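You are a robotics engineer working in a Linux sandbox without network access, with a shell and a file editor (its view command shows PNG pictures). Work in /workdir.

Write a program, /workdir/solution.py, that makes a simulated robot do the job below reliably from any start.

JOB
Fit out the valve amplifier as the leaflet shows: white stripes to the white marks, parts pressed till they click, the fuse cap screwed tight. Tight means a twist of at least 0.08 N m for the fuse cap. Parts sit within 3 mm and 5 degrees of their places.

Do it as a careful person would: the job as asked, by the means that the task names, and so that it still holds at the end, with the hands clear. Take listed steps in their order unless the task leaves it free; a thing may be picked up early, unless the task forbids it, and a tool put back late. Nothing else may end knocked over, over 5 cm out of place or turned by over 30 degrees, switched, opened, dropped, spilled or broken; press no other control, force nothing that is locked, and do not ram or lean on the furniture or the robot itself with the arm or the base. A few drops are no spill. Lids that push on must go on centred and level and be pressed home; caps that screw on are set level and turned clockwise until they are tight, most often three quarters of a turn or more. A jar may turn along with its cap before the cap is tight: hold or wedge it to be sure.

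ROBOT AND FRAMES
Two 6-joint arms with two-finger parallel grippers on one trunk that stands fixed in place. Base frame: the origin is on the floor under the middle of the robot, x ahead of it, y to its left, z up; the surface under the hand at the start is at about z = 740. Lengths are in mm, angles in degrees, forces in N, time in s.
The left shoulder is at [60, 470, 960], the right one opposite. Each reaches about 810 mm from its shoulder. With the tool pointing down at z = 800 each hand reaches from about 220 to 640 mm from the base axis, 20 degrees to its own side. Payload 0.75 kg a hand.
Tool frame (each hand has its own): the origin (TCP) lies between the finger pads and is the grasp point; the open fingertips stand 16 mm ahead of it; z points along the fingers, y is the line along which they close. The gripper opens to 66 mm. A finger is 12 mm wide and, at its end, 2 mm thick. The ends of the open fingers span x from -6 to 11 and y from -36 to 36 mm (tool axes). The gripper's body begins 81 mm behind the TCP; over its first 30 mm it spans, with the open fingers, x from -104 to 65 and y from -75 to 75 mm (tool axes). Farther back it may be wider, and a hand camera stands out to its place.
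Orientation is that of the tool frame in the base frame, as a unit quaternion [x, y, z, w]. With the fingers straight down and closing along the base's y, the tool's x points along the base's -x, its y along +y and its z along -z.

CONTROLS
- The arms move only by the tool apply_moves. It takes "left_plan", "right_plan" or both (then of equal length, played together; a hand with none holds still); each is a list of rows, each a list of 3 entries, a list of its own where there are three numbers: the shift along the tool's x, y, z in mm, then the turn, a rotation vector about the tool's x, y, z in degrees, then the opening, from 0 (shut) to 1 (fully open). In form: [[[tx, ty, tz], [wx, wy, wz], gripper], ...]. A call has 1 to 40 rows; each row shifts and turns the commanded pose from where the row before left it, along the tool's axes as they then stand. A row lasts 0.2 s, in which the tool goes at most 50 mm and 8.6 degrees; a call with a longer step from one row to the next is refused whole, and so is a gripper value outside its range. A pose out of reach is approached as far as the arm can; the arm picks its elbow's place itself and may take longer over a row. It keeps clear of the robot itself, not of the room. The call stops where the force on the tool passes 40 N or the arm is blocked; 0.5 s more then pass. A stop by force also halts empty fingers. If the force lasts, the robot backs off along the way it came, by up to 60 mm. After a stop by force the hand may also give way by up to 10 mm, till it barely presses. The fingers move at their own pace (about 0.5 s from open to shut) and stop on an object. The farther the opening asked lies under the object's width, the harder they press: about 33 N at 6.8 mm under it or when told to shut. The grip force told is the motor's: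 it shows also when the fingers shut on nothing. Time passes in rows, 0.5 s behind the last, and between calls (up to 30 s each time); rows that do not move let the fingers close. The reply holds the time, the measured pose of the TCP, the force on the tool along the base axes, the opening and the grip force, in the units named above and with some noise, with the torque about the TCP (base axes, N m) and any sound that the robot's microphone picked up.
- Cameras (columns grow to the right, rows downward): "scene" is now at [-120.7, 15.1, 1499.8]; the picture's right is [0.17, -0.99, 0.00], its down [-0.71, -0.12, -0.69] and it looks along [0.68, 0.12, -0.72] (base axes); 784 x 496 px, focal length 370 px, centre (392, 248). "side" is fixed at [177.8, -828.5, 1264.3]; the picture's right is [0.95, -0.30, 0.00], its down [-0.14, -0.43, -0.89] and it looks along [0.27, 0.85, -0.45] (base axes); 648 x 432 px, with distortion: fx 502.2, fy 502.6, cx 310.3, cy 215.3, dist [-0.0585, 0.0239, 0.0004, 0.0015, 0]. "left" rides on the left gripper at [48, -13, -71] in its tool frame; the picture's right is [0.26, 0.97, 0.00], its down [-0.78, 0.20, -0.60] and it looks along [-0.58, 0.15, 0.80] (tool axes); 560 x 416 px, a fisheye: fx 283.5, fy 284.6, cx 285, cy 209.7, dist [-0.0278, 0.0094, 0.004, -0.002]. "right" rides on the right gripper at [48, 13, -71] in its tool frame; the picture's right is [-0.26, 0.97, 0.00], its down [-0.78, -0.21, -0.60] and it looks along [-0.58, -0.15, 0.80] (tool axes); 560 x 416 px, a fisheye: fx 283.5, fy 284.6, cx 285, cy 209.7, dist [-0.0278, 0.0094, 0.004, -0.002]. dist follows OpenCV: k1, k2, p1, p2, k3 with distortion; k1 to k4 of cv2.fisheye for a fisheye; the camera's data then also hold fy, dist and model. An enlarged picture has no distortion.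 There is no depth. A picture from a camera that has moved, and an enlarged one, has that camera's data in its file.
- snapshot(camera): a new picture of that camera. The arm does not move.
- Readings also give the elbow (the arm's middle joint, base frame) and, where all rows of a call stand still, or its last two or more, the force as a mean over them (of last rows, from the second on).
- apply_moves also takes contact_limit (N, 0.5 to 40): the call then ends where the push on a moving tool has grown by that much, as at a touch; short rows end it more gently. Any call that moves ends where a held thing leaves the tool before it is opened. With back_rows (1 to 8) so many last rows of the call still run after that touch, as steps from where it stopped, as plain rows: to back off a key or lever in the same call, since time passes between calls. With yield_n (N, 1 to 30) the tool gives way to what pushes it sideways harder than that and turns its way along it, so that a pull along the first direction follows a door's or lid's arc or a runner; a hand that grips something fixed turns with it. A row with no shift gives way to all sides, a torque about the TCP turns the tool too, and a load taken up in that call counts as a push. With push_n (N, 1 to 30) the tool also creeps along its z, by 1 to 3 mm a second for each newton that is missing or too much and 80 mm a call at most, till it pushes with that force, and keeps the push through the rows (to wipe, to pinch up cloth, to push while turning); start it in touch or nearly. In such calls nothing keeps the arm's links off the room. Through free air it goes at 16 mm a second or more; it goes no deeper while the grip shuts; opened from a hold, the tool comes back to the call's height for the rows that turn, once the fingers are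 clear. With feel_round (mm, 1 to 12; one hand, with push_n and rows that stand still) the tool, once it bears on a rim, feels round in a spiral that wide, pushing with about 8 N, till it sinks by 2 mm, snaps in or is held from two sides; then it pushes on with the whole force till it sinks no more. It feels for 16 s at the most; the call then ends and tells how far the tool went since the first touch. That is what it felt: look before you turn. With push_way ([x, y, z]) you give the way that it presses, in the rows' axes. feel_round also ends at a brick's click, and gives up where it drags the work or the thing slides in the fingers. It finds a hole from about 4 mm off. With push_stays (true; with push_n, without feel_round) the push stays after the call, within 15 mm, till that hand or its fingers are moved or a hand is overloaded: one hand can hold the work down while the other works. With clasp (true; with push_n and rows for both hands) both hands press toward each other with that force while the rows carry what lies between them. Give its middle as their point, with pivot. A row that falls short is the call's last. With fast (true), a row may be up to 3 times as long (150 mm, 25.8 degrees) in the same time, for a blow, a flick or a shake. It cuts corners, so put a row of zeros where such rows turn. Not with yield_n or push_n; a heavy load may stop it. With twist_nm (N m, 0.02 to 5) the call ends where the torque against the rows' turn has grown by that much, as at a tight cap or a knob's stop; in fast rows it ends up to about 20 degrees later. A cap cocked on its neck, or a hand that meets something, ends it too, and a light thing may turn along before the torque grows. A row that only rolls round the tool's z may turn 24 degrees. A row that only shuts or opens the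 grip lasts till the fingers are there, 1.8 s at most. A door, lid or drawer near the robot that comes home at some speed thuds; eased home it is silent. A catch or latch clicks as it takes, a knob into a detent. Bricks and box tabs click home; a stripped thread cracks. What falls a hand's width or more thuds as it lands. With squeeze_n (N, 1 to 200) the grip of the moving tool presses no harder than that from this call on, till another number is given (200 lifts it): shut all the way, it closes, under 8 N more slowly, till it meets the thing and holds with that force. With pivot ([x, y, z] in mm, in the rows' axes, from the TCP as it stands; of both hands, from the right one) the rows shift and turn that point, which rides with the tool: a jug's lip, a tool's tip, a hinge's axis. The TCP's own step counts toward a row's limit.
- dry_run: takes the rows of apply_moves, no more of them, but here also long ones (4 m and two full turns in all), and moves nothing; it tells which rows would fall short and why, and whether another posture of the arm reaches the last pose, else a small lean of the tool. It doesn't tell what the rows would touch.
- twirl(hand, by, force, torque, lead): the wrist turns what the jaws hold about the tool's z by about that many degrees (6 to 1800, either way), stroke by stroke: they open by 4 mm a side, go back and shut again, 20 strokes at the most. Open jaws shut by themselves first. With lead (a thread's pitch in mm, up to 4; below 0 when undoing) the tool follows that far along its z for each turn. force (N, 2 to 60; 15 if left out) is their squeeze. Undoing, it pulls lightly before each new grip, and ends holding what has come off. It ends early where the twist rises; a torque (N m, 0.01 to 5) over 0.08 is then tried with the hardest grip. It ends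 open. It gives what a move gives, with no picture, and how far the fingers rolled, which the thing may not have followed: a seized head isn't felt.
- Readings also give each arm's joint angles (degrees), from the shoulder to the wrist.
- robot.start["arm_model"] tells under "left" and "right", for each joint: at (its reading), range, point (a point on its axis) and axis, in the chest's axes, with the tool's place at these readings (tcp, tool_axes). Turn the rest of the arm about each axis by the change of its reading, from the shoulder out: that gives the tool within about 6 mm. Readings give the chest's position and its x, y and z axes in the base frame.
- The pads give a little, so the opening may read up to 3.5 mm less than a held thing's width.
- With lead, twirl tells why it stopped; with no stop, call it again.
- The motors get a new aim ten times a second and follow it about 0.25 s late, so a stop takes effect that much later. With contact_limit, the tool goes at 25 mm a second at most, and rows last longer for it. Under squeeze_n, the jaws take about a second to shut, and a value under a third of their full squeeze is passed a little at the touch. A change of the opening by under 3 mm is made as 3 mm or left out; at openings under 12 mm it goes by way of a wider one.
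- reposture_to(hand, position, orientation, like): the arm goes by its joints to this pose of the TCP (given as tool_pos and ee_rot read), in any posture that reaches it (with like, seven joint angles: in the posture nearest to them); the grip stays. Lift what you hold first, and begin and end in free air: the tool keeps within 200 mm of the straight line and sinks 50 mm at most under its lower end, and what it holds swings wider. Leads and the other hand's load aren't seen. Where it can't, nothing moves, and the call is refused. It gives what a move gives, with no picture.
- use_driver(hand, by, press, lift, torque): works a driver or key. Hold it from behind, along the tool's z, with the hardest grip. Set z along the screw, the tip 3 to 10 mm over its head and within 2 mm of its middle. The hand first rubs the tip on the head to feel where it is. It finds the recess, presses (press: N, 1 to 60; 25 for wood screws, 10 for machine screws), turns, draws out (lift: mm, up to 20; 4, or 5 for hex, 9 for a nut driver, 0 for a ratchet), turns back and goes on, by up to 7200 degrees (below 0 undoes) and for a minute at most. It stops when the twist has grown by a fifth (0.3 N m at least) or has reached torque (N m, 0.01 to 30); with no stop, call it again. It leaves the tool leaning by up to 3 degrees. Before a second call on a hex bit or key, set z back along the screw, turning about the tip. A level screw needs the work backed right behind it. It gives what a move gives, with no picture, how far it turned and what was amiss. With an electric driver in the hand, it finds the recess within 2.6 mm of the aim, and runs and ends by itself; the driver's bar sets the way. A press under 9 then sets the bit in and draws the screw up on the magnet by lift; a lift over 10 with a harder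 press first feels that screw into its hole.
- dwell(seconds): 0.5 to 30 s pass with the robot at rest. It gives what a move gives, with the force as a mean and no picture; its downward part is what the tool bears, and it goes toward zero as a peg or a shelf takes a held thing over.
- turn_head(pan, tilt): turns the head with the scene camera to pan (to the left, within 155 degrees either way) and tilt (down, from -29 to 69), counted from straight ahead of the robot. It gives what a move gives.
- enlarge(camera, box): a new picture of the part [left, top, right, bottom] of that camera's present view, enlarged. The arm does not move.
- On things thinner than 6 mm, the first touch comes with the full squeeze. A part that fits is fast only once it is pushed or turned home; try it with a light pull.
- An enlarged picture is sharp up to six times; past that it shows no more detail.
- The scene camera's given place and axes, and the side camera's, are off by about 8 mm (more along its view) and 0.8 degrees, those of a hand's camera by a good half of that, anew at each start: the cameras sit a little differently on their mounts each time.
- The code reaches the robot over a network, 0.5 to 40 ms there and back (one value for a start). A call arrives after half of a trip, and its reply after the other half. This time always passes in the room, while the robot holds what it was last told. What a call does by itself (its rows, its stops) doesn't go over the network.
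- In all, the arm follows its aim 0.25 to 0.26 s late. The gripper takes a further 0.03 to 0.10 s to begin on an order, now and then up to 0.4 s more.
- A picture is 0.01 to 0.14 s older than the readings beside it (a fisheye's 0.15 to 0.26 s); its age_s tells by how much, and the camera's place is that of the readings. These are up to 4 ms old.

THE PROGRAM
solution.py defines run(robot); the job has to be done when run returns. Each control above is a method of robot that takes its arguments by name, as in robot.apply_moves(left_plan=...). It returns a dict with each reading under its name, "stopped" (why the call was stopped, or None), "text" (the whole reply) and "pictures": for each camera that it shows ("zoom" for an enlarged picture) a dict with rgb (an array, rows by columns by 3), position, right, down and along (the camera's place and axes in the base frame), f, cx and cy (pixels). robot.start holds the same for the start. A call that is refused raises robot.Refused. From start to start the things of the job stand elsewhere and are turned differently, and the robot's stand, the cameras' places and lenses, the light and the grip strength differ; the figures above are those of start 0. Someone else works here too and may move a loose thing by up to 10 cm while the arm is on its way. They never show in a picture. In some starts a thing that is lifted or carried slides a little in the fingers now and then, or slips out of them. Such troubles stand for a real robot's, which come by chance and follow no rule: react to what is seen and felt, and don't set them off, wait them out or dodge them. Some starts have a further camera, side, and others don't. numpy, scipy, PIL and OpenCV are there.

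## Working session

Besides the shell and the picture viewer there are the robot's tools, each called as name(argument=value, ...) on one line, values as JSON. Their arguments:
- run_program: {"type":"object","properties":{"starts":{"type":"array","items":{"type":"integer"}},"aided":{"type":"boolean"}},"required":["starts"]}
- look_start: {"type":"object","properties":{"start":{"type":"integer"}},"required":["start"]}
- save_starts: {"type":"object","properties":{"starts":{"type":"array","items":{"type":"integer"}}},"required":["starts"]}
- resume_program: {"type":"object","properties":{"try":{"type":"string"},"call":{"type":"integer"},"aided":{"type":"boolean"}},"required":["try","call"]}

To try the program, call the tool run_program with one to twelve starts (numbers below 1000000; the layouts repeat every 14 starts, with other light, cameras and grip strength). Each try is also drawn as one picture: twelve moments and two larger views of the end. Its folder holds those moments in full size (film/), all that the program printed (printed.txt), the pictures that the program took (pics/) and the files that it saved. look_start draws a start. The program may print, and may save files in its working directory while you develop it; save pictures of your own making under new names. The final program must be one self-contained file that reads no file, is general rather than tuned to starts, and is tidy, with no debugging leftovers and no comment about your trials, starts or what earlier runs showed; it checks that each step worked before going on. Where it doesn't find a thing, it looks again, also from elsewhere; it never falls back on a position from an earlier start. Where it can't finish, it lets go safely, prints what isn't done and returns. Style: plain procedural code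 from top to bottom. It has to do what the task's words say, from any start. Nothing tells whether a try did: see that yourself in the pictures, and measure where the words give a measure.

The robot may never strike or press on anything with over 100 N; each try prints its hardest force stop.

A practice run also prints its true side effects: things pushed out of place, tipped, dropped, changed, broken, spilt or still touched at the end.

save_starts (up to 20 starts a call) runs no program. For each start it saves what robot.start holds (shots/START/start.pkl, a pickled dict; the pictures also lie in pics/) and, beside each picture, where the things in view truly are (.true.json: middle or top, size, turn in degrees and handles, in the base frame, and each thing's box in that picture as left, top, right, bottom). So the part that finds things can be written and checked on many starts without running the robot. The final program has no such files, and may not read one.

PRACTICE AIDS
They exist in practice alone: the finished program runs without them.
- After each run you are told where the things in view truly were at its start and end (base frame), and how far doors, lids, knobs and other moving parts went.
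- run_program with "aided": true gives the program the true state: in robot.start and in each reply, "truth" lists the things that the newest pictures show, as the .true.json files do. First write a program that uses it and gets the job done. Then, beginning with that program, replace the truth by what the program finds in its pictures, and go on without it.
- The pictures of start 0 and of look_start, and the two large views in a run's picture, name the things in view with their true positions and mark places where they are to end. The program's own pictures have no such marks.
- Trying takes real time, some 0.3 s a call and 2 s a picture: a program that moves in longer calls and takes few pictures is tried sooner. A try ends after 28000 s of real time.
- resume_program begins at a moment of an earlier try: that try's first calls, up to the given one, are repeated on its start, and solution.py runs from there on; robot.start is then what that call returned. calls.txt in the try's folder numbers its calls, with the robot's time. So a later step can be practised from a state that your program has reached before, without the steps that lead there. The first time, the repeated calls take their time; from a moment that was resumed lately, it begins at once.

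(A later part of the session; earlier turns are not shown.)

```bash
cd /workdir; cat src/10_geo.py src/15_arm.py src/32_parts.py src/35_hand.py src/40_move.py
```

```text
"""Fit out the valve amplifier with two arms, as its leaflet shows."""
import itertools

import cv2
import numpy as np
from scipy.linalg import expm
from scipy.ndimage import gaussian_filter1d, maximum_filter1d
from scipy.optimize import least_squares
from scipy.spatial import ConvexHull
from scipy.spatial.transform import Rotation

# ---------------------------------------------------------------------------------------------
# Poses (4 x 4 matrices; millimetres and degrees) and convex solids
# ---------------------------------------------------------------------------------------------
X, Y, Z = np.eye(3)
norm, inv = np.linalg.norm, np.linalg.inv


class Record:
    """A bundle of named values."""

    def __init__(self, **values):
        vars(self).update(values)


def unit(v):
    v = np.asarray(v, float)
    return v / np.maximum(norm(v, axis=-1, keepdims=True), 1e-9)


def wrap(a):
    return (a + 180) % 360 - 180


def sin(a):
    return np.sin(np.radians(a))


def cos(a):
    return np.cos(np.radians(a))


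def atan2(y, x):
    return np.degrees(np.arctan2(y, x))


def acos(value):
    return np.degrees(np.arccos(np.clip(value, -1, 1)))


def angle(a, b):
    return acos(unit(a) @ unit(b))


def shift(x=0., y=0., z=0.):
    return np.array([[1., 0, 0, x], [0, 1, 0, y], [0, 0, 1, z], [0, 0, 0, 1]])


def rx(a):
    c, s = cos(a), sin(a)
    return np.array([[1, 0, 0, 0], [0, c, -s, 0], [0, s, c, 0], [0, 0, 0, 1.]])


def ry(a):
    c, s = cos(a), sin(a)
    return np.array([[c, 0, s, 0], [0, 1, 0, 0], [-s, 0, c, 0], [0, 0, 0, 1.]])


def rz(a):
    c, s = cos(a), sin(a)
    return np.array([[c, -s, 0, 0], [s, c, 0, 0], [0, 0, 1, 0], [0, 0, 0, 1.]])


def frame(position, axes=np.eye(3)):
    T = np.eye(4)
    T[:3, :3], T[:3, 3] = axes, position
    return T


def along(position, z, x_hint):
    """The pose with this z axis whose x axis is nearest to the hint."""
    y = unit(np.cross(z, x_hint))
    return frame(position, np.column_stack([np.cross(y, unit(z)), y, unit(z)]))


def carry(T, points):
    """The points moved by T, or by each of an array of poses."""
    if T.ndim > 2:
        return points @ np.swapaxes(T[..., :3, :3], -1, -2) + T[..., None, :3, 3]
    return np.asarray(points, float) @ T[:3, :3].T + T[:3, 3]


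def turn_of(T):
    return np.degrees(Rotation.from_matrix(T[:3, :3]).as_rotvec())


def turned(rotation_vector, position=(0, 0, 0)):
    return frame(position, Rotation.from_rotvec(np.radians(rotation_vector)).as_matrix())


def heading(v):
    return atan2(v[1], v[0])


def between(A, B, share):
    T = A @ turned(turn_of(inv(A) @ B) * share)
    T[:3, 3] = A[:3, 3] + share * (B[:3, 3] - A[:3, 3])
    return T


def screw(twist):
    v, w = twist[:3], twist[3:]
    return expm(np.array([[0, -w[2], w[1], v[0]], [w[2], 0, -w[0], v[1]], [-w[1], w[0], 0, v[2]], [0, 0, 0, 0]]))


def freedom(T, slide, swing):
    """Twists (rows) that shift along and turn about the axes of T by so much each."""
    rows = [np.r_[T[:3, i] * s, 0, 0, 0] for i, s in enumerate(slide) if s]
    spins = [T[:3, i] * np.radians(s) for i, s in enumerate(swing) if s]
    return np.array(rows + [np.r_[np.cross(T[:3, 3], w), w] for w in spins]).reshape(-1, 6)


def ring_points(radius, z, count=16, centre=(0, 0)):
    a = np.arange(count) * 360 / count
    return np.column_stack([centre[0] + radius * cos(a), centre[1] + radius * sin(a), np.full(count, float(z))])


def hull(points):
    """A convex solid: its corners and its faces' planes (rows n, d with n . x + d <= 0 inside)."""
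    points = np.asarray(points, float)
    planes = np.unique(np.round(ConvexHull(points).equations, 5), axis=0)
    middle = (points.min(0) + points.max(0)) / 2
    return Record(points=points, planes=planes, middle=middle, reach=norm(points - middle, axis=1).max())


def block(xs, ys, zs):
    return hull(list(itertools.product(xs, ys, zs)))


def drum(radius, z0, z1, centre=(0, 0), top_radius=None):
    return hull(np.vstack([ring_points(radius, z0, 16, centre), ring_points(top_radius or radius, z1, 16, centre)]))


def placed(T, solids):
    back = inv(T)
    return [Record(points=carry(T, s.points), planes=s.planes @ back, middle=carry(T, s.middle), reach=s.reach)
            for s in solids]


def depth_outside(solid, points):
    return (points @ solid.planes[:, :3].T + solid.planes[:, 3]).max(-1)


def gap(points, solids):
    """No more than the distance from the solids to the nearest of the points (of each set of them)."""
    return np.min([depth_outside(solid, points).min(-1) for solid in solids], 0)


def skin(solid, step):
    """Points all over a solid's surface, about a step apart."""
    low, high = solid.points.min(0), solid.points.max(0)
    grid = np.array(list(itertools.product(*[np.linspace(a, b, int((b - a) / step) + 2) for a, b in zip(low, high)])))
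    depth = depth_outside(solid, grid)
    return np.vstack([solid.points, grid[(depth < 0.1) & (depth > -0.6 * step)]])


def hidden(points, eye, solids, grow=-0.4):
    """Which of the points the solids (grown by so much) hide from the eye."""
    covered = np.zeros(len(points), bool)
    if not len(points):
        return covered
    middle = points.mean(0)
    extent, way = norm(points - middle, axis=1).max(), eye - middle
    for solid in solids:
        nearest = middle + way * np.clip((solid.middle - middle) @ way / (way @ way), 0, 1)
        if norm(solid.middle - nearest) > solid.reach + extent + 1:
            continue
        at_point = points @ solid.planes[:, :3].T + solid.planes[:, 3] - grow
        at_eye = solid.planes[:, :3] @ eye + solid.planes[:, 3] - grow
        slope = at_eye - at_point
        cross = -at_point / np.where(np.abs(slope) < 1e-9, 1e-9, slope)
        enter = np.where(slope < 0, cross, 0).max(1)
        leave = np.where(slope >= 0, cross, 1).min(1)
        covered |= np.maximum(enter, 0) < np.minimum(leave, 1)
    return covered


# ---------------------------------------------------------------------------------------------
# The arms: waist, shoulder, elbow, forearm roll, wrist pitch, wrist roll
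# ---------------------------------------------------------------------------------------------
HANDS = ("left", "right")
OTHER = {"left": "right", "right": "left"}
SIDE = {"left": -1, "right": 1}
SHOULDER = {"left": np.array([60., 470, 960]), "right": np.array([60., -470, 960])}
UPPER_ARM, ELBOW_OFFSET, FOREARM, WRIST = 305.85, 11.23, 300., 199.7
LOWEST = np.array([-175., -104, 2, -175, 4, -175])
HIGHEST = np.array([175., 70, 178, 175, 126, 175])
STIFFNESS = np.array([0.75, 4.6, 4.0, 0.17, 0.65, 0.18])     # N m a degree
OPENING = 66.
DOWN = ry(180)
arms = {hand: Record(offsets=np.zeros(7)) for hand in HANDS}


def links(hand, q):
    """The frames of the six joints (each turns about its z, y, y, x, y, x) and of the tool."""
    s = SIDE[hand]
    waist = shift(*SHOULDER[hand]) @ rz(s * q[0])
    upper = waist @ ry(q[1] + ELBOW_OFFSET)
    fore = upper @ shift(z=UPPER_ARM) @ ry(q[2] - ELBOW_OFFSET - 90)
    rolled = fore @ shift(FOREARM) @ rx(s * q[3])
    pitched = rolled @ ry(q[4])
    last = pitched @ rx(s * q[5])
    return [waist, upper, fore, rolled, pitched, last, last @ shift(WRIST) @ ry(90)]


def forward(hand, q):
    return links(hand, q)[-1]


def posture(hand, T, slack=4.):
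    """The joint angles that reach T (or each of an array of poses); NaN where they would come
    within the slack (millimetres, degrees) of the arm's limits."""
    wrist = T[..., :3, 3] - WRIST * T[..., :3, 2] - SHOULDER[hand]
    far, waist = norm(wrist, axis=-1), atan2(wrist[..., 1], wrist[..., 0])
    bend = acos((far ** 2 - UPPER_ARM ** 2 - FOREARM ** 2) / (2 * UPPER_ARM * FOREARM))
    rise = 90 - acos(wrist[..., 2] / far) + atan2(FOREARM * sin(bend), UPPER_ARM + FOREARM * cos(bend))
    ahead = np.stack([cos(waist) * cos(bend - rise), sin(waist) * cos(bend - rise), -sin(bend - rise)], -1)
    left = np.stack([-sin(waist), cos(waist), 0 * waist], -1)
    M = np.stack([ahead, left, np.cross(ahead, left)], -2) @ T[..., :3, :3]
    q = np.stack([SIDE[hand] * waist, 90 - rise - ELBOW_OFFSET, bend + ELBOW_OFFSET,
                  SIDE[hand] * atan2(M[..., 1, 2], -M[..., 2, 2]), acos(M[..., 0, 2]),
                  SIDE[hand] * atan2(M[..., 0, 1], -M[..., 0, 0])], -1)
    motors, margins = q - arms[hand].offsets[:6], slack * np.array([1, 0.3, 1, 1, 1, 1])
    good = (far < UPPER_ARM + FOREARM - slack) & ((motors > LOWEST + margins) & (motors < HIGHEST - margins)).all(-1)
    return np.where(good[..., None], q, np.nan)


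def strain(q):
    """How awkward a posture is: 0 when easy, infinite when out of reach."""
    beyond = (np.maximum(q - [90, 60, 150, 100, 108, 150], 0) / [30, 10, 10, 40, 10, 15]
              + np.maximum([-90, -70, 46, -100, 30, -150] - q, 0) / [30, 10, 16, 40, 12, 15])
    return np.nan_to_num((beyond ** 2).sum(-1), nan=np.inf)


def jacobian(hand, q, point=(0, 0, 0)):
    """Rows, one a joint: how a point of the tool moves (metres a radian) and how the tool turns."""
    frames = links(hand, q)
    axes = np.array([F[:3, i] for F, i in zip(frames, (2, 1, 1, 0, 1, 0))])
    axes[[0, 3, 5]] *= SIDE[hand]
    levers = carry(frames[-1], point) - np.array([F[:3, 3] for F in frames[:6]])
    return np.hstack([np.cross(axes, levers) / 1000, axes])


def shoulder_load(hand, q):
    """The torque (N m) of the arm's weight about the shoulder."""
    frames = links(hand, q)
    return sum(weight * carry(inv(frames[0]), frames[i][:3, 3])[0] for i, weight in ((2, 7.9), (4, 7.5), (6, 3))) / 1000


def lead(hand, q, way):
    """How far the motors' aims have to be ahead for the joints to move in these ways (+1, -1)."""
    load = shoulder_load(hand, q)
    sag = jacobian(hand, q, (-17, 0, -100))[:, 2] * [0, 0, 1.25, 5, 2, 16] - [0, 0.16 * load, 0, 0, 0, 0]
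    return sag + way * np.array([0.13, 0.17 + 0.085 * load, 0.35, 0.16, 0.17, 0.13])


# ---------------------------------------------------------------------------------------------
# The parts. A part's frame: the middle of its foot, z up its axis, its white stripe towards -y.
# ---------------------------------------------------------------------------------------------
def end_edge(eye, radius, z, upward, outside, rim=1., crease=0., step=2.5):
    """The edge of a drum's upper (1) or lower (-1) end: where it is the outline, and where a crease."""
    rows = round_edge((0, 0, z), radius, step=step)
    near = (rows[:, :2] * (eye - rows[:, :3])[:, :2]).sum(1) > 0
    face_seen = (eye[2] - z) * upward > 0
    outline = near != face_seen
    rows[outline, 6:9] = outside * (Z * upward + (unit(rows[outline, :3] * [1, 1, 0]) if face_seen else 0))
    rows[:, 9] = np.where(outline, rim, crease * face_seen)
    return rows[rows[:, 9] > 0]


def drum_edges(eye, radius, z0, z1, outside=0, weight=1., creases=(0, 0), bevel=0.):
    return [flank_edges(eye, (0, 0), (radius, z0 + 1), (radius, z1 - 1), outside, weight, 2.5),
            end_edge(eye, radius - bevel, z0, -1, outside, weight, creases[0]),
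            end_edge(eye, radius - bevel, z1, 1, outside, weight, creases[1])]


def band_edges(eye, radius, z0, z1, step=2.5):
    rows = np.vstack([round_edge((0, 0, z), radius, 0, upward, 1.5, step) for z, upward in ((z0, 1), (z1, -1))])
    return rows[(unit(rows[:, :2]) * unit(eye - rows[:, :3])[:, :2]).sum(1) > 0.25]


def valve_outline(kind, eye):
    (radius, _), (_, neck), *glass = kind.profile
    rows = drum_edges(eye, radius, 0, neck, int(kind.colour == "dark"), 1.5, bevel=0.4)
    rows += [flank_edges(eye, (0, 0), a, b, 0, 0.8, 2.5) for a, b in zip(glass, glass[1:])]
    rows.append(end_edge(eye, *glass[-1], 1, 0, 0.5))
    rows += [round_edge((0, 0, z), kind.mica[0], weight=0.3, step=2.5) for z in kind.mica[1:]]
    return rows


def capacitor_outline(kind, eye):
    return drum_edges(eye, kind.radius, 0, kind.height, bevel=0.8) + [band_edges(eye, kind.radius, 8, 11)]


def screen_outline(kind, eye):
    return drum_edges(eye, kind.radius, 0, kind.height, creases=(1, 1))


def knob_outline(kind, eye):
    return [*drum_edges(eye, kind.radius - 0.3, 0, kind.height, int(kind.colour == "dark")),
            end_edge(eye, kind.radius - 0.8, kind.height, 1, 0, 0, 0.7)]


def fuse_outline(kind, eye):
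    return [flank_edges(eye, (0, 0), (2.8, 8), (2.8, 24.5), -1, 1, 1.5),
            flank_edges(eye, (0, 0), (3, 25), (3, 32), 0, 1, 1.5), band_edges(eye, 3, 7, 25, 1),
            end_edge(eye, 3, 32, 1, 0, 1, 1, 1), end_edge(eye, 3, 0, -1, 0, 1, 1, 1)]


def cover_outline(kind, eye):
    half, middle, rows = np.array([29, 35, kind.height / 2]), Z * kind.height / 2, []
    for axis, a, b in ((0, 1, 2), (1, 2, 0), (2, 0, 1)):
        for sa, sb in itertools.product((-1, 1), repeat=2):
            u, v, w = np.eye(3)[a] * sa, np.eye(3)[b] * sb, np.eye(3)[axis]
            corner = middle + half * (u + v)
            faces = [n for n in (u, v) if (eye - corner) @ n > 0]
            if faces:
                outward = faces[0] * (half @ np.abs(faces[0])) - half * (u + v)
                rows.append(line_edge(corner - w * (half - 2), corner + w * (half - 2),
                                      -outward * (len(faces) == 1), 1 if len(faces) == 1 else 0.4))
    return rows


def part_kind(name, profile, colour, edges, paint, pins=0, mica=None):
    """profile: the radius at rising heights; paint: rows of colour, height from, height to, half width."""
    radius, height = max(r for r, _ in profile), profile[-1][1]
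    kind = Record(name=name, profile=profile, colour=colour, paint=paint, pins=pins, mica=mica,
                  radius=radius, height=height)
    kind.outline = lambda eye: np.vstack(edges(kind, eye))
    kind.solids = [hull(np.vstack([ring_points(r, z, 12) for r, z in profile]))]
    kind.solids += [drum(0.72 * profile[0][0], -pins, 0)] if pins else []
    return kind


def drum_kind(name, radius, height, colour, edges, more_paint=()):
    return part_kind(name, [(radius, 0), (radius, height)], colour, edges,
                     [(colour, 3, height - 3, 0.7 * radius), *more_paint])


LARGE = part_kind("large valve", [(15, 0), (15, 22), (13.4, 23), (21, 62), (19.7, 72.5), (13.3, 84), (12.6, 93),
                                  (8, 98.5), (4, 100)], "dark", valve_outline,
                  [("dark", 3, 19, 10), ("glass", 38, 72, 4)], 14, (11, 33.3, 78.3))
BROWN = part_kind("brown-based valve", [(15, 0), (15, 22), (14.4, 23), (14.4, 69), (11.6, 76), (6, 79.5)], "rust",
                  valve_outline, [("rust", 3, 19, 10), ("glass", 37, 61, 4)], 14, (11, 34, 62.8))
SMALL = part_kind("small valve", [(10.4, 0), (10.4, 16), (10.2, 17), (10.2, 47.5), (8.7, 53), (4, 56)], "dark",
                  valve_outline, [("dark", 2, 14, 7), ("glass", 29, 42, 3)], 10, (7.8, 27.5, 44))
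CAPACITOR = drum_kind("capacitor", 15, 60, "blue", capacitor_outline)
SCREEN = drum_kind("screen", 18, 76, "grey", screen_outline, [("shaded", 12, 64, 9)])
GREY_KNOB = drum_kind("grey knob", 12.5, 18, "grey", knob_outline, [("mark", 18, 18, 1)])
BLACK_KNOB = drum_kind("black knob", 17, 18, "dark", knob_outline, [("mark", 18, 18, 1)])
CAP = drum_kind("fuse cap", 13, 25, "yellow", knob_outline)
FUSE = part_kind("fuse", [(3, 0), (3, 32)], "grey", fuse_outline, [("grey", 13, 23, 1)])
COVER = drum_kind("transformer cover", 29, 56, "dark", cover_outline)
COVER.solids = [block((-29, 29), (-35, 35), (0, 56))]
for _kind in (LARGE, BROWN, SMALL, CAPACITOR, SCREEN, GREY_KNOB, BLACK_KNOB, CAP, FUSE, COVER):
    _kind.points = np.vstack([skin(solid, 12) for solid in _kind.solids])
LONG, KNOBS = [LARGE, BROWN, SMALL, SCREEN, CAPACITOR], [BLACK_KNOB, GREY_KNOB]
SEARCH_ORDER = [COVER, CAPACITOR, CAP, BLACK_KNOB, BROWN, LARGE, SCREEN, SMALL, GREY_KNOB, FUSE]

STANDS = [(90.5, y, 18.2, 12.6, 16) for y in (-80, 0, 80)] + [(-4.2, y, 13.2, 8.7, 12) for y in (-70, 70)]
FUSE_STAND = [(-4.2, 85, 8.2, 4.4, 10)]     # x, y, outer and inner radius, height
RIM = 4
TRAY_SOLIDS = [block((-160, 160), (-140, 140), (-8, 0))] + [
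    solid for s in (-1, 1) for solid in (block((s * 154, s * 160), (-140, 140), (0, RIM)),
                                         block((-160, 160), (s * 134, s * 140), (0, RIM)))]


def tray_edges(stands):
    """In the frame of the middle of a tray's mat, with x along its longer sides."""
    rows = [round_edge((x, y, height), radius, outside, weight=2) for x, y, outer, inner, height in stands
            for radius, outside in ((outer, -1), (inner, 1))]
    for s, (inset, brighter) in itertools.product((-1, 1), ((0, -1), (6, 1))):
        x, y = s * (160 - inset), s * (140 - inset)
        rows += [line_edge((x, -130, RIM), (x, 130, RIM), s * brighter * X, step=8),
                 line_edge((-150, y, RIM), (150, y, RIM), s * brighter * Y, step=8)]
    return np.vstack(rows)


# ---------------------------------------------------------------------------------------------
# The hand, in the tool frame
# ---------------------------------------------------------------------------------------------
MOUNT = {"left": turned([-31.14, -23.95, 72.41], [48, -12.7, -71]),
         "right": turned([-25.69, -33.34, 100.74], [48, 12.7, -71])}
FINGER = np.array([(16.5, -1, 9, 0, 1.5), (0, -6.8, 12.5, 1.5, 7), (-26, -16, 18, 4, 17.5),
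                   (-42, -22, 25, 4, 26), (-72, -26, 26, 3, 26)])           # z, x from, x to, y from, y to
PAD, TIP = np.array([3.5, 0, 8]), np.array([4, 0, 16.5])
PALM = {hand: [block((-24, 24), (-75, 75), (-96, -72)), block((-28, 25), (-21, 21), (-135, -96)),
               block((-108, -28), (-23, 23), (-138, -96)), drum(35, -200, -135),
               block((40, 66), (SIDE[hand] * 13 - 13, SIDE[hand] * 13 + 13), (-90, -64))] for hand in HANDS}
FINGER_SOLIDS = {s: hull([(x, s * y, row[0]) for row in FINGER for x in row[1:3] for y in row[3:]]) for s in (-1, 1)}


def finger_solids(width):
    return [placed(shift(y=s * width / 2), [solid])[0] for s, solid in FINGER_SOLIDS.items()]


def finger_edges(width):
    """The fingers' outlines as the hand's own camera sees them."""
    rows = []
    for s in (-1, 1):
        edges = [((9.45, 1.5, 14), (14.6, 11, -10), (0, 1, 1), 1)]
        if width > 18:
            edges += [((-1.9, 0.16, 14), (-15.85, 3.9, -26), (-1, -0.3, 0), 1),
                      ((-1, 0.25, 16.1), (7, -0.45, 17.2), (0, -1, 1), 2)]
        for a, b, bright, weight in edges:
            a, b = (np.array([a, b]) + [0, width / 2, 0]) * [1, s, 1]
            rows.append(line_edge(a, b, np.multiply(bright, [1, s, 1]), weight, 1.5))
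    return np.vstack(rows)


# ---------------------------------------------------------------------------------------------
# Moving. Joint angles and poses are true ones (readings plus the calibrated offsets); the
# motors' aims run ahead of them by what friction, sag and a wanted push take up.
# ---------------------------------------------------------------------------------------------
state, world = Record(), Record()


class Trouble(Exception):
    """A step did not work."""


def note(reply):
    """Keep what a reply tells about the arms."""
    state.reading = reply
    state.heard += "".join(line for line in reply["text"].splitlines() if line.startswith("heard"))
    for hand, arm in arms.items():
        q = np.delete(np.array(reply[hand + "_joint angles"], float), 2)
        miss = reply[hand + "_tool_pos"] - forward(hand, q)[:3, 3]
        slopes = np.radians(1000 * jacobian(hand, q)[:, :3])
        arm.motors = q + slopes @ np.linalg.solve(slopes.T @ slopes + 4 * np.eye(3), miss)
        arm.width = reply[hand + "_gripper_width"]
    return reply


def true_joints(hand, motors, offsets):
    load = shoulder_load(hand, motors)
    return motors + offsets[:6] + [0, offsets[6] * (load - 6), 0, 0, 0, 0]


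def joints(hand):
    return true_joints(hand, arms[hand].motors, arms[hand].offsets)


def tool(hand):
    return forward(hand, joints(hand))


def reset_aim(hand):
    """Set the motors' aim to where the arm stands."""
    arm = arms[hand]
    arm.aim, arm.way = forward(hand, arm.motors + lead(hand, arm.motors, 0)), np.zeros(6)
    try:
        note(state.robot.reposture_to(hand=hand, position=arm.aim[:3, 3].tolist(),
                                      orientation=Rotation.from_matrix(arm.aim[:3, :3]).as_quat().tolist(),
                                      like=np.insert(arm.motors, 2, 0).tolist()))
    except state.robot.Refused:
        arm.aim = forward(hand, arm.motors)


def rows_to(arm, aim):
    """Rows from the arm's present aim to a new one, rounded as the robot rounds them."""
    start, rows = arm.aim, []
    step = inv(start) @ aim
    count = int(max(norm(step[:3, 3]) / 49, norm(turn_of(step)) / 8.5)) + 1
    for i in range(count):
        step = inv(arm.aim) @ between(start, aim, (i + 1) / count)
        slide, turn = np.round(step[:3, 3], 1), np.round(turn_of(step), 2)
        arm.aim = arm.aim @ turned(turn, slide)
        rows.append([slide.tolist(), turn.tolist(), arm.opening / OPENING])
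    return rows


def rows_along(hand, path, pushes=None):
    """Rows that take the joints along the path; pushes (rows of N m) are for the motors to add."""
    arm, rows = arms[hand], []
    last = joints(hand)
    for i, q in enumerate(path):
        arm.way = np.where(np.abs(q - last) > 0.02, np.sign(q - last), arm.way)
        motors = 2 * q - true_joints(hand, q, arm.offsets)
        motors += lead(hand, motors, arm.way) + arm.trim[(arm.way > 0).astype(int), range(6)]
        if pushes is not None:
            motors += pushes[i] / STIFFNESS
        rows += rows_to(arm, forward(hand, np.clip(motors, LOWEST + [1, 1, 1, 1, -9, 1], HIGHEST - 0.5)))
        last = q
    return rows


def play(plans, rest=1, **options):
    """Send the hands' rows, with so many rows of rest behind them; tell whether they ended at a twist."""
    length = max(len(rows) for rows in plans.values()) + rest
    for hand, rows in plans.items():
        rows += [[[0, 0, 0], [0, 0, 0], arms[hand].opening / OPENING]] * (length - len(rows))
    for first in range(0, length, 40):
        reply = note(state.robot.apply_moves(**{hand + "_plan": rows[first:first + 40]
                                                for hand, rows in plans.items()}, **options))
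        for hand in plans:
            if reply["stopped"] or f"{hand} hand out of reach" in reply["text"]:
                reset_aim(hand)
        if reply["stopped"]:
            if "torque grew" in reply["stopped"]:
                return True
            raise Trouble(f"a move was stopped ({reply['stopped']})")
    return False


def follow(paths, rest=1):
    """Move through free air along the hands' paths, and learn from where the joints come to rest."""
    before = {hand: joints(hand) for hand in paths}
    play({hand: rows_along(hand, path) for hand, path in paths.items()}, rest)
    for hand, path in paths.items():
        arm, short = arms[hand], path[-1] - joints(hand)
        moved = np.abs(path[-1] - before[hand]) > 0.03
        if rest and np.abs(short).max() < 2.5:
            arm.trim *= 1 if np.abs(path[-1] - before[hand]).max() < 15 else 0.6
            arm.trim[(arm.way > 0).astype(int), range(6)] += 0.5 * short * moved
            arm.trim = np.clip(arm.trim, -0.8, 0.8)


def paced(hand, corners, speed=40., spin=7.5):
    """Joint angles, one a row, along straight pieces in joint space, easing off at the end."""
    fine = np.vstack([np.linspace(a, b, int(np.abs(b - a).max() / 3) + 2)[:-1]
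                      for a, b in zip(corners, corners[1:])] + [corners[-1]])
    poses = [forward(hand, q) for q in fine]
    steps = [inv(a) @ b for a, b in zip(poses, poses[1:])]
    rows = np.cumsum([0] + [max(norm(s[:3, 3]) / speed, norm(turn_of(s)) / spin, 1e-6) for s in steps])
    marks = np.linspace(0, rows[-1], int(rows[-1]) + 2)[1:]
    if rows[-1] > 2:
        marks = np.r_[0.4, np.linspace(0.4, rows[-1] - 0.3, int(rows[-1]) + 1)[1:], rows[-1]]
    return np.column_stack([np.interp(marks, rows, fine[:, j]) for j in range(6)])


def line(hand, A, B, step):
    """Joint angles along the straight way of the tool from A to B."""
    count = int(max(norm(B[:3, 3] - A[:3, 3]) / step, norm(turn_of(inv(A) @ B)) / 6)) + 1
    path = posture(hand, np.array([between(A, B, (i + 1) / count) for i in range(count)]), 0.5)
    if np.isnan(path).any() or np.abs(np.diff(path, axis=0)).max(initial=0) > 60:
        raise Trouble("a place is out of reach")
    return path


def straight(hand, T, step=12., rest=1):
    """Move the tool straight to T, by so many millimetres a row."""
    follow({hand: line(hand, tool(hand), T, step)}, rest)


def settle_at(hand, T, point=(0, 0, 0), within=0.8, tries=5):
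    """Correct the tool's pose till a point of it is that near its place (its height matters less)."""
    for _ in range(tries):
        now = tool(hand)
        if norm((carry(now, point) - carry(T, point)) * [1, 1, 0.5]) < within and norm(turn_of(inv(now) @ T)) < 1:
            break
        straight(hand, T)


def grip(hand, opening, squeeze=200):
    arms[hand].opening = float(np.clip(opening, 0, OPENING))
    play({hand: []}, 1, squeeze_n=squeeze)
    return arms[hand].width
```

```bash
cd /workdir; cat src/20_fit.py src/30_models.py src/45_look.py
```

```text
# ---------------------------------------------------------------------------------------------
# Fitting outline models to pictures
# An outline is an array of rows: point (3), tangent (3), a vector towards the brighter side (3;
# zero where either side may be brighter) and a weight.
# ---------------------------------------------------------------------------------------------
def view_of(picture, camera):
    """A picture without distortion, made ready for fitting; camera is its pose."""
    rgb = cv2.GaussianBlur(np.asarray(picture["rgb"], np.float32), (0, 0), 0.9)
    light = np.log(rgb + 20)
    slopes = [cv2.Sobel(light, cv2.CV_32F, dx, 1 - dx, scale=1 / 8) for dx in (1, 0)]
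    grain = np.percentile(np.abs(slopes[0]), 40)
    return Record(raw=picture["rgb"], rgb=rgb, slopes=slopes, camera=camera, f=picture["f"], size=np.array(rgb.shape[1::-1]),
                  centre=np.array([picture["cx"], picture["cy"]]) - 0.5, faint=0.012 + 4 * grain,
                  maps={}, covers=[], free=np.ones(rgb.shape[:2], np.float32))


def project(view, points):
    q = carry(inv(view.camera), points)
    return view.f * q[..., :2] / np.maximum(q[..., 2:], 1) + view.centre


def sight(view, pixel):
    pixel = np.asarray(pixel, float)
    flat = (pixel - view.centre) / view.f
    return unit(np.concatenate([flat, np.ones(flat.shape[:-1] + (1,))], -1)) @ view.camera[:3, :3].T


def on_level(view, pixel, z):
    ray = sight(view, pixel)
    return view.camera[:3, 3] + ray * ((z - view.camera[2, 3]) / ray[..., 2:])


def inside(view, pixels, border=3):
    return ((pixels >= border) & (pixels < view.size - border)).all(-1)


def sample(image, pixels):
    pixels = np.asarray(pixels, np.float32)
    grid = pixels.reshape(len(pixels), -1, 2)
    values = cv2.remap(image, grid, None, cv2.INTER_LINEAR, borderMode=cv2.BORDER_REPLICATE)
    return values.reshape(pixels.shape[:-1] + image.shape[2:])


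def line_edge(a, b, bright=(0, 0, 0), weight=1., step=3.):
    a, b = np.asarray(a, float), np.asarray(b, float)
    count = max(1, round(norm(b - a) / step))
    rows = np.tile(np.r_[a, unit(b - a), bright, weight], (count, 1))
    rows[:, :3] += np.outer((np.arange(count) + 0.5) / count, b - a)
    return rows


def round_edge(centre, radius, outside=0, upward=0, weight=1., step=3.):
    """A level circle; outside and upward (1, 0 or -1) tell which side of it is brighter."""
    count = max(8, round(2 * np.pi * radius / step))
    out = ring_points(1, 0, count)
    return np.column_stack([centre + radius * out, np.cross(Z, out), outside * out + upward * Z,
                            np.full(count, weight)])


def flank_edges(eye, centre, low, high, outside=0, weight=1., step=3.):
    """The two outlines of an upright cone's flank between low and high, each (radius, z)."""
    (r0, z0), (r1, z1) = low, high
    to_eye = eye - [centre[0], centre[1], z0]
    share = (r0 + to_eye[2] * (r1 - r0) / (z1 - z0)) / max(norm(to_eye[:2]), 1e-6)
    if abs(share) >= 0.98:
        return np.zeros((0, 10))
    rows = []
    for side in (-1, 1):
        a = heading(to_eye) + side * np.degrees(np.arccos(share))
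        out = np.array([cos(a), sin(a), 0])
        rows.append(line_edge(np.r_[centre[:2], z0] + r0 * out, np.r_[centre[:2], z1] + r1 * out,
                              outside * out, weight, step))
    return np.vstack(rows)


def trace(view, outline, T, twists):
    """The outline's visible points in the picture, with their normals and how the twists move them."""
    eye = view.camera[:3, 3]
    rows = outline(carry(inv(T), eye))
    points = carry(T, rows[:, :3])
    pixels = project(view, points)
    seen = inside(view, pixels) & ((points - eye) @ view.camera[:3, 2] > 15)
    seen[seen] = ~hidden(points[seen], eye, view.covers, 0.8)
    if view.free is not None and len(rows):
        seen &= sample(view.free, pixels) > 0.5
    rows, points, pixels = rows[seen], points[seen], pixels[seen]
    tangent = project(view, points + 0.1 * rows[:, 3:6] @ T[:3, :3].T) - pixels
    normal = unit(tangent) @ [[0, 1], [-1, 0]]
    side = ((project(view, points + 0.1 * rows[:, 6:9] @ T[:3, :3].T) - pixels) * normal).sum(1)
    signed = np.abs(side) > 1e-3
    normal[signed & (side < 0)] *= -1
    moved = points + 0.01 * (twists[:, None, :3] + np.cross(twists[:, None, 3:], points))
    flow = (project(view, moved) - pixels) / 0.01
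    squeezed = norm(tangent, axis=1) * norm(points - eye, axis=1) / (0.1 * view.f)
    return Record(pixels=pixels, normal=normal, signed=signed, flow=flow, rows=rows,
                  weight=rows[:, 9] * np.clip(squeezed, 0.1, 1))


def edge_strength(view, across, lengthwise, signed):
    """0 to 1: how clearly the colour steps across an edge, given the slopes across and along it."""
    step = np.where(signed, 1.4 * across @ np.float32([0.25, 0.55, 0.2]), norm(across, axis=-1) / 1.6)
    step = np.maximum(step - 0.6 * norm(lengthwise, axis=-1), 0)
    return step, step ** 2 / (step ** 2 + view.faint ** 2)


def edge_maps(view, cell):
    """Edge strength in cells of so many pixels, for 12 signed and 6 unsigned directions."""
    if cell not in view.maps:
        if "fine" not in view.maps:
            gx, gy = view.slopes
            luminance = np.float32([0.25, 0.55, 0.2]) * 1.4
            view.maps["fine"] = fine = [None] * 18
            for k in range(6):
                c, s = np.float32(cos(30 * k)), np.float32(sin(30 * k))
                across, lengthwise = gx * c + gy * s, gy * c - gx * s
                spoil = 0.45 * np.sqrt(cv2.transform(lengthwise ** 2, np.ones((1, 3))))
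                step = cv2.transform(across, luminance[None])
                colour = np.sqrt(cv2.transform(across ** 2, np.ones((1, 3)))) / 1.6
                for index, value in ((k, step), (k + 6, -step), (k + 12, colour)):
                    value = np.maximum(value - spoil, 0) ** 2
                    fine[index] = value / (value + np.float32(view.faint ** 2))
        maps = []
        for fine in view.maps["fine"]:
            near = cv2.dilate(cv2.blur(fine, (2, 2)), np.ones((cell + 1, cell + 1), np.uint8))
            near = cv2.blur(near, (cell + 1, cell + 1))[cell // 2::cell, cell // 2::cell]
            maps.append(np.pad(near - 0.6 * cv2.blur(near, (9, 9)), 1))
        view.maps[cell] = np.array(maps)
    return view.maps[cell]


def edge_layers(traced):
    direction = np.round(atan2(traced.normal[:, 1], traced.normal[:, 0]) / 30).astype(int)
    return np.where(traced.signed, direction % 12, 12 + direction % 6)


def rough_scores(view, traced, offsets, cell):
    """How well the traced outline lies on edges for each row of offsets (amounts of its twists)."""
    maps = edge_maps(view, cell)
    pixels = traced.pixels + np.tensordot(offsets, traced.flow, 1)
    cells = np.clip((pixels / cell + 1).astype(int), 0, np.array(maps.shape[:0:-1]) - 1)
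    return maps[edge_layers(traced), cells[..., 1], cells[..., 0]] @ traced.weight


def rough_guesses(views, outline, T, twists, count):
    """The likeliest poses on a grid over the twists' range, as amounts of the twists."""
    traces = [trace(view, outline, T, twists) for view in views]
    flow = np.concatenate([t.flow.reshape(len(twists), -1) for t in traces], 1)
    if flow.shape[1] < 20:
        return [np.zeros(len(twists))]
    modes, spans, _ = np.linalg.svd(flow / np.sqrt(flow.shape[1] / 2), full_matrices=False)
    for cell in (3, 4, 6, 8, 12, 16, 24):
        steps = np.floor(2.6 * spans / cell + 0.3).astype(int)
        if np.prod(2. * steps + 1) < 20000:
            break
    grid = np.array(list(itertools.product(*[np.arange(-n, n + 1) for n in steps])))
    offsets = grid * cell / np.maximum(spans, 1e-6) @ modes.T
    near = norm(offsets, axis=1) < 3.2
    grid, offsets = grid[near], offsets[near]
    total = sum(t.weight.sum() for t in traces)
    score = sum(rough_scores(v, t, offsets, cell) for v, t in zip(views, traces)) / total
    score -= 0.004 * (offsets ** 2).sum(1)
    guesses = []
    for _ in range(count):
        best = score.argmax()
        if score[best] > -9:
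            guesses.append((offsets[best], cell))
        score[np.abs(grid - grid[best]).max(1) <= 1] = -10
    return guesses


def edge_candidates(view, traced, reach):
    """For each point, the offsets along its normal of the four clearest edges, and their strengths."""
    n = traced.normal[:, None, None]
    t = n @ [[0, 1], [-1, 0]]
    offsets = np.arange(-reach - 1, reach + 2.)
    pixels = traced.pixels[:, None, None] + offsets[:, None, None] * n + np.array([-1.5, 0, 1.5])[:, None] * t
    gx, gy = (sample(slope, pixels).mean(2) for slope in view.slopes)
    step, strength = edge_strength(view, gx * n[..., 0] + gy * n[..., 1], gx * t[..., 0] + gy * t[..., 1],
                                   traced.signed[:, None])
    left, middle, right = step[:, :-2], step[:, 1:-1], step[:, 2:]
    peak = np.where((middle > left) & (middle >= right), strength[:, 1:-1], 0)
    exact = offsets[1:-1] + np.clip(0.5 * (right - left) / np.maximum(2 * middle - left - right, 1e-9), -0.5, 0.5)
    order = np.argsort(-peak * (1 - 0.3 * np.abs(exact) / reach), axis=1)[:, :4]
    return np.take_along_axis(exact, order, 1), np.take_along_axis(peak, order, 1)


def settle(views, outline, T0, twists, amounts, blur, sharp):
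    """Pull the outline onto the nearest edges, ever more narrowly."""
    found = Record(pose=screw(amounts @ twists) @ T0, score=0., support=0., amounts=amounts,
                   spread=np.eye(len(twists)))
    for width in [w for w in (8, 5, 3, 2) if sharp < w <= blur] + [sharp, sharp]:
        traces = [(v, trace(v, outline, found.pose, twists)) for v in views]
        traces = [(v, t) for v, t in traces if len(t.weight)]
        if sum(len(t.weight) for _, t in traces) < 8:
            return found
        candidates = [edge_candidates(v, t, int(2.5 * width + 2)) for v, t in traces]
        offset, strength = (np.vstack([c[i] for c in candidates]) for i in (0, 1))
        slope = np.vstack([np.einsum("kni,ni->nk", t.flow, t.normal) for _, t in traces])
        weight = np.concatenate([t.weight for _, t in traces])
        change = np.zeros(len(twists))
        for _ in range(4):
            belief = strength * np.exp(-0.5 * ((offset - (slope @ change)[:, None]) / width) ** 2)
            share = belief / (belief.sum(1, keepdims=True) + 0.15) * weight[:, None] / (3 * width ** 2)
            information = (slope.T * share.sum(1)) @ slope + np.eye(len(twists))
            change = np.linalg.solve(information, slope.T @ (share * offset).sum(1) - found.amounts)
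        amounts = found.amounts + change
        support = belief.max(1) @ weight
        found = Record(pose=screw(amounts @ twists) @ T0, score=support / weight.sum(), support=support,
                       amounts=amounts, spread=np.linalg.inv(information))
    return found


def fit(views, outline, T, twists, tries=3, sharp=1.2):
    """The pose near T, within the twists' range, at which the outline best matches the pictures."""
    starts = [(np.zeros(len(twists)), 3)]
    if tries:
        starts += [g for g in rough_guesses(views, outline, T, twists, tries) if isinstance(g, tuple)]
    results = [settle(views, outline, T, twists, amounts, max(cell, 3), sharp) for amounts, cell in starts]
    return max(results, key=lambda r: r.support * (1 - 0.006 * r.amounts @ r.amounts))


# ---------------------------------------------------------------------------------------------
# The chassis. Its frame: the middle of the red deck, x to the right and y to the back as the
# leaflet shows it, z up.
# ---------------------------------------------------------------------------------------------
TABLE, MAT, LYING, DECK = 740., 748., 760., 788.
LARGE_PINS = np.array([(0, -6.5), (8, 0), (-8, 0), (0, 9.5)])
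SMALL_PINS = 0.7 * LARGE_PINS
SOCKETS = [(-105, -18, 14, 12.7, SMALL_PINS), (105, -18, 14, 12.7, SMALL_PINS), (-40, -12, 17, 17, LARGE_PINS),
           (40, -12, 17, 17, LARGE_PINS), (-30, 60, 17, 17, LARGE_PINS)]     # x, y, radius, height, holes
CLAMPS = [(25, 62), (73, 62)]
SHAFTS = [(-75, -70), (0, -70), (75, -70)]
FUSE_HOLDER = (118, 62)
TRANSFORMER = (-105, 52)
LETTERS = [(-46.9, [-87.35, -5.6, 0.15, 4.5, 7.05, 12.45, 15.1, 58.2, 62.55, 69.75, 76.25, 83.5, 89.5],
            [(-87, -84), (-72, -70), (-66, -64), (-12, -9), (15, 19), (56, 66), (70, 79), (89, 94)],
            [(-87, -84), (-72, -70), (-66, -64), (-12, -9), (-6, -2), (15, 19), (70, 79), (83, 94)]),
           (41.7, [106.75, 112.5, 116.85, 125.8], [(106, 111), (125, 130)], [(113, 116), (125, 130)])]
CHASSIS_SOLIDS = ([block((-140, 140), (-98, 98), (-48, 0)), block((-130, -80), (22, 82), (0, 40)),
                   block((-123, -87), (30, 74), (40, 51)), drum(9, 0, 20, FUSE_HOLDER)]
                  + [block((s * 140, s * 152), (-100, 100), (-48, 4)) for s in (-1, 1)]
                  + [drum(r, 0, h, (x, y)) for x, y, r, h, _ in SOCKETS]
                  + [drum(3.2, 0, 16, c) for c in SHAFTS] + [drum(19, 0, 12, c) for c in CLAMPS])


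def deck_edges():
    rows = []
    for x, y, radius, height, holes in SOCKETS:
        rows.append(round_edge((x, y, height), radius, -1))
        rows += [round_edge((x + a, y + b, height), 1.6 + radius / 20, 1, weight=0.6) for a, b in holes[:3]]
    marks = [(x, y - 22, 1.3) for x, y, *_ in SOCKETS] + [(x, y - 22, 0.85) for x, y in SHAFTS]
    for x, y, half in marks:
        for s in (-1, 1):
            rows.append(line_edge((x + s * half, y - 3, 0), (x + s * half, y + 3, 0), -s * X, 1.5, 1.5))
            rows.append(line_edge((x - 0.4, y + s * 3.6, 0), (x + 0.4, y + s * 3.6, 0), -s * Y, 1.5, 0.4))
    for y, stems, tops, bottoms in LETTERS:
        rows += [line_edge((x + s * 0.72, y - 1.5, 0), (x + s * 0.72, y + 2.5, 0), -s * X, 0.5, 2)
                 for x in stems for s in (-1, 1)]
        rows += [line_edge((a, y + s * 3.35, 0), (b, y + s * 3.35, 0), -s * Y, 1, 2)
                 for s, spans in ((1, tops), (-1, bottoms)) for a, b in spans]
    rows += [round_edge((x, y, 12), radius, weight=0.6) for x, y in CLAMPS for radius in (16.1, 18.9)]
    rows += [round_edge((x, y, 16), 2.2, weight=0.5) for x, y in SHAFTS]
    for s in (-1, 1):
        rows.append(line_edge((-138, s * 97.8, -0.2), (138, s * 97.8, -0.2), weight=0.5, step=5))
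        rows.append(line_edge((s * 139.9, -95, 0), (s * 139.9, 95, 0), -s * X, 0.4, 5))
        rows.append(line_edge((-105 + s * 25.1, 24, 0), (-105 + s * 25.1, 80, 0), s * X, 0.7))
        rows.append(line_edge((-128, 52 + s * 30.1, 0), (-82, 52 + s * 30.1, 0), s * Y, 0.7))
    return np.vstack(rows)


DECK_EDGES = deck_edges()


def chassis_outline(eye):
    rows = [DECK_EDGES, round_edge((*FUSE_HOLDER, 20), 8.9, weight=0.6, step=2),
            round_edge((*FUSE_HOLDER, 0), 9.05, 1, step=2), flank_edges(eye, FUSE_HOLDER, (9, 1), (9, 19), 1, step=2)]
    rows += [flank_edges(eye, (x, y), (r, 3), (r, h), -1, 0.6) for x, y, r, h, _ in SOCKETS[2:]]
    rows = np.vstack(rows)
    return rows[~hidden(rows[:, :3], eye, CHASSIS_SOLIDS[:-2])]



# ---------------------------------------------------------------------------------------------
# Looking, and calibrating the arms and cameras on the chassis and the fingers
# ---------------------------------------------------------------------------------------------
def told_pose(picture):
    u, _, vt = np.linalg.svd(np.column_stack([picture["right"], picture["down"], picture["along"]]))
    return frame(picture["position"], u @ vt)


def camera_pose(camera):
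    return state.head if camera == "scene" else tool(camera) @ arms[camera].mount


def hand_solids(hand, T, width):
    return placed(T, PALM[hand] + finger_solids(width))


def look(camera, points):
    """An enlarged picture that takes in the points."""
    lens = state.lenses[camera]
    q = carry(inv(camera_pose(camera)), points)
    if camera == "scene":
        flat = q[:, :2] / np.maximum(q[:, 2:], 1)
    else:
        off_axis = np.arctan2(norm(q[:, :2], axis=1), q[:, 2])[:, None]
        flat = unit(q[:, :2]) * off_axis * (1 + lens["dist"][0] * off_axis ** 2)
    size = np.array(lens["rgb"].shape[1::-1])
    pixels = np.clip(flat * lens["f"] + [lens["cx"], lens["cy"]], 0, size)
    shape = size if camera == "scene" else np.array([400, 400])
    half = shape / 2 * np.clip((np.ptp(pixels, axis=0) / shape).max(), 1 / 6, 1)
    middle = np.clip((pixels.min(0) + pixels.max(0)) / 2, half, size - half)
    box = np.round(np.r_[middle - half, middle + half]).astype(int).tolist()
    view = view_of(state.robot.enlarge(camera=camera, box=box)["pictures"]["zoom"], camera_pose(camera))
    for hand, arm in arms.items():
        solids = hand_solids(hand, tool(hand), arm.width)
        view.covers += solids[-2:] if hand == camera else solids + forearm_solids(hand, joints(hand))
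    return view


def forearm_solids(hand, q):
    frames = links(hand, q)
    return placed(frames[2] @ ry(90), [FOREARM_SOLID]) + placed(frames[1], [UPPER_ARM_SOLID])


FOREARM_SOLID, UPPER_ARM_SOLID = drum(38, -30, FOREARM + 30), drum(45, 0, UPPER_ARM)


def ball(centre, radius):
    return centre + radius * np.vstack([np.eye(3), -np.eye(3)])


def camera_sighting(view, outline, T, slide, swing, tries):
    """The camera's pose in the frame of a known thing that is about at T, with weights for it."""
    scale = np.array([slide] * 3 + [swing] * 3)
    found = fit([view], outline, T, freedom(view.camera, scale[:3], scale[3:]), tries)
    again = fit([view], outline, found.pose, freedom(view.camera, 3 * scale[:3], 3 * scale[3:]), 0)
    doubt = again.spread * np.outer(3 * scale, 3 * scale) + np.diag([0.3] * 3 + [0.08] * 3) ** 2
    return Record(camera=inv(again.pose) @ view.camera, score=again.score, support=again.support,
                  weights=np.linalg.cholesky(np.linalg.inv(doubt)).T)


def solve_calibration():
    """The joints' offsets, the cameras' mounts and the chassis' place that agree best with the sightings."""
    spread = np.r_[np.tile([1.2, 1, 1, 3, 2.5, 2.5, 0.06, 3.5, 3.5, 6, 0.45, 0.45, 0.45], 2), 30, 30, 5]

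    def unpack(x):
        x = x * spread
        mounts = {hand: MOUNT[hand] @ turned(x[13 * i + 10:13 * i + 13], x[13 * i + 7:13 * i + 10])
                  for i, hand in enumerate(HANDS)}
        return dict(zip(HANDS, (x[:7], x[13:20]))), mounts, state.first_chassis @ turned([0, 0, x[28]], [*x[26:28], 0])

    def misfit(x):
        offsets, mounts, chassis = unpack(x)
        rows = [x]
        for hand, motors, seen in state.sightings:
            camera = mounts[hand]
            if motors is not None:
                camera = inv(chassis) @ forward(hand, true_joints(hand, motors, offsets[hand])) @ camera
            miss = inv(seen.camera) @ camera
            rows.append(seen.weights @ np.r_[miss[:3, 3], turn_of(miss)])
        return np.concatenate(rows)

    result = least_squares(misfit, state.calibration, loss="soft_l1", f_scale=2, ftol=1e-4)
    state.calibration = result.x
    offsets, mounts, world.chassis = unpack(result.x)
    for hand, arm in arms.items():
        arm.offsets, arm.mount = offsets[hand], mounts[hand]
    return norm(result.fun[len(spread):].reshape(-1, 6), axis=1)
```

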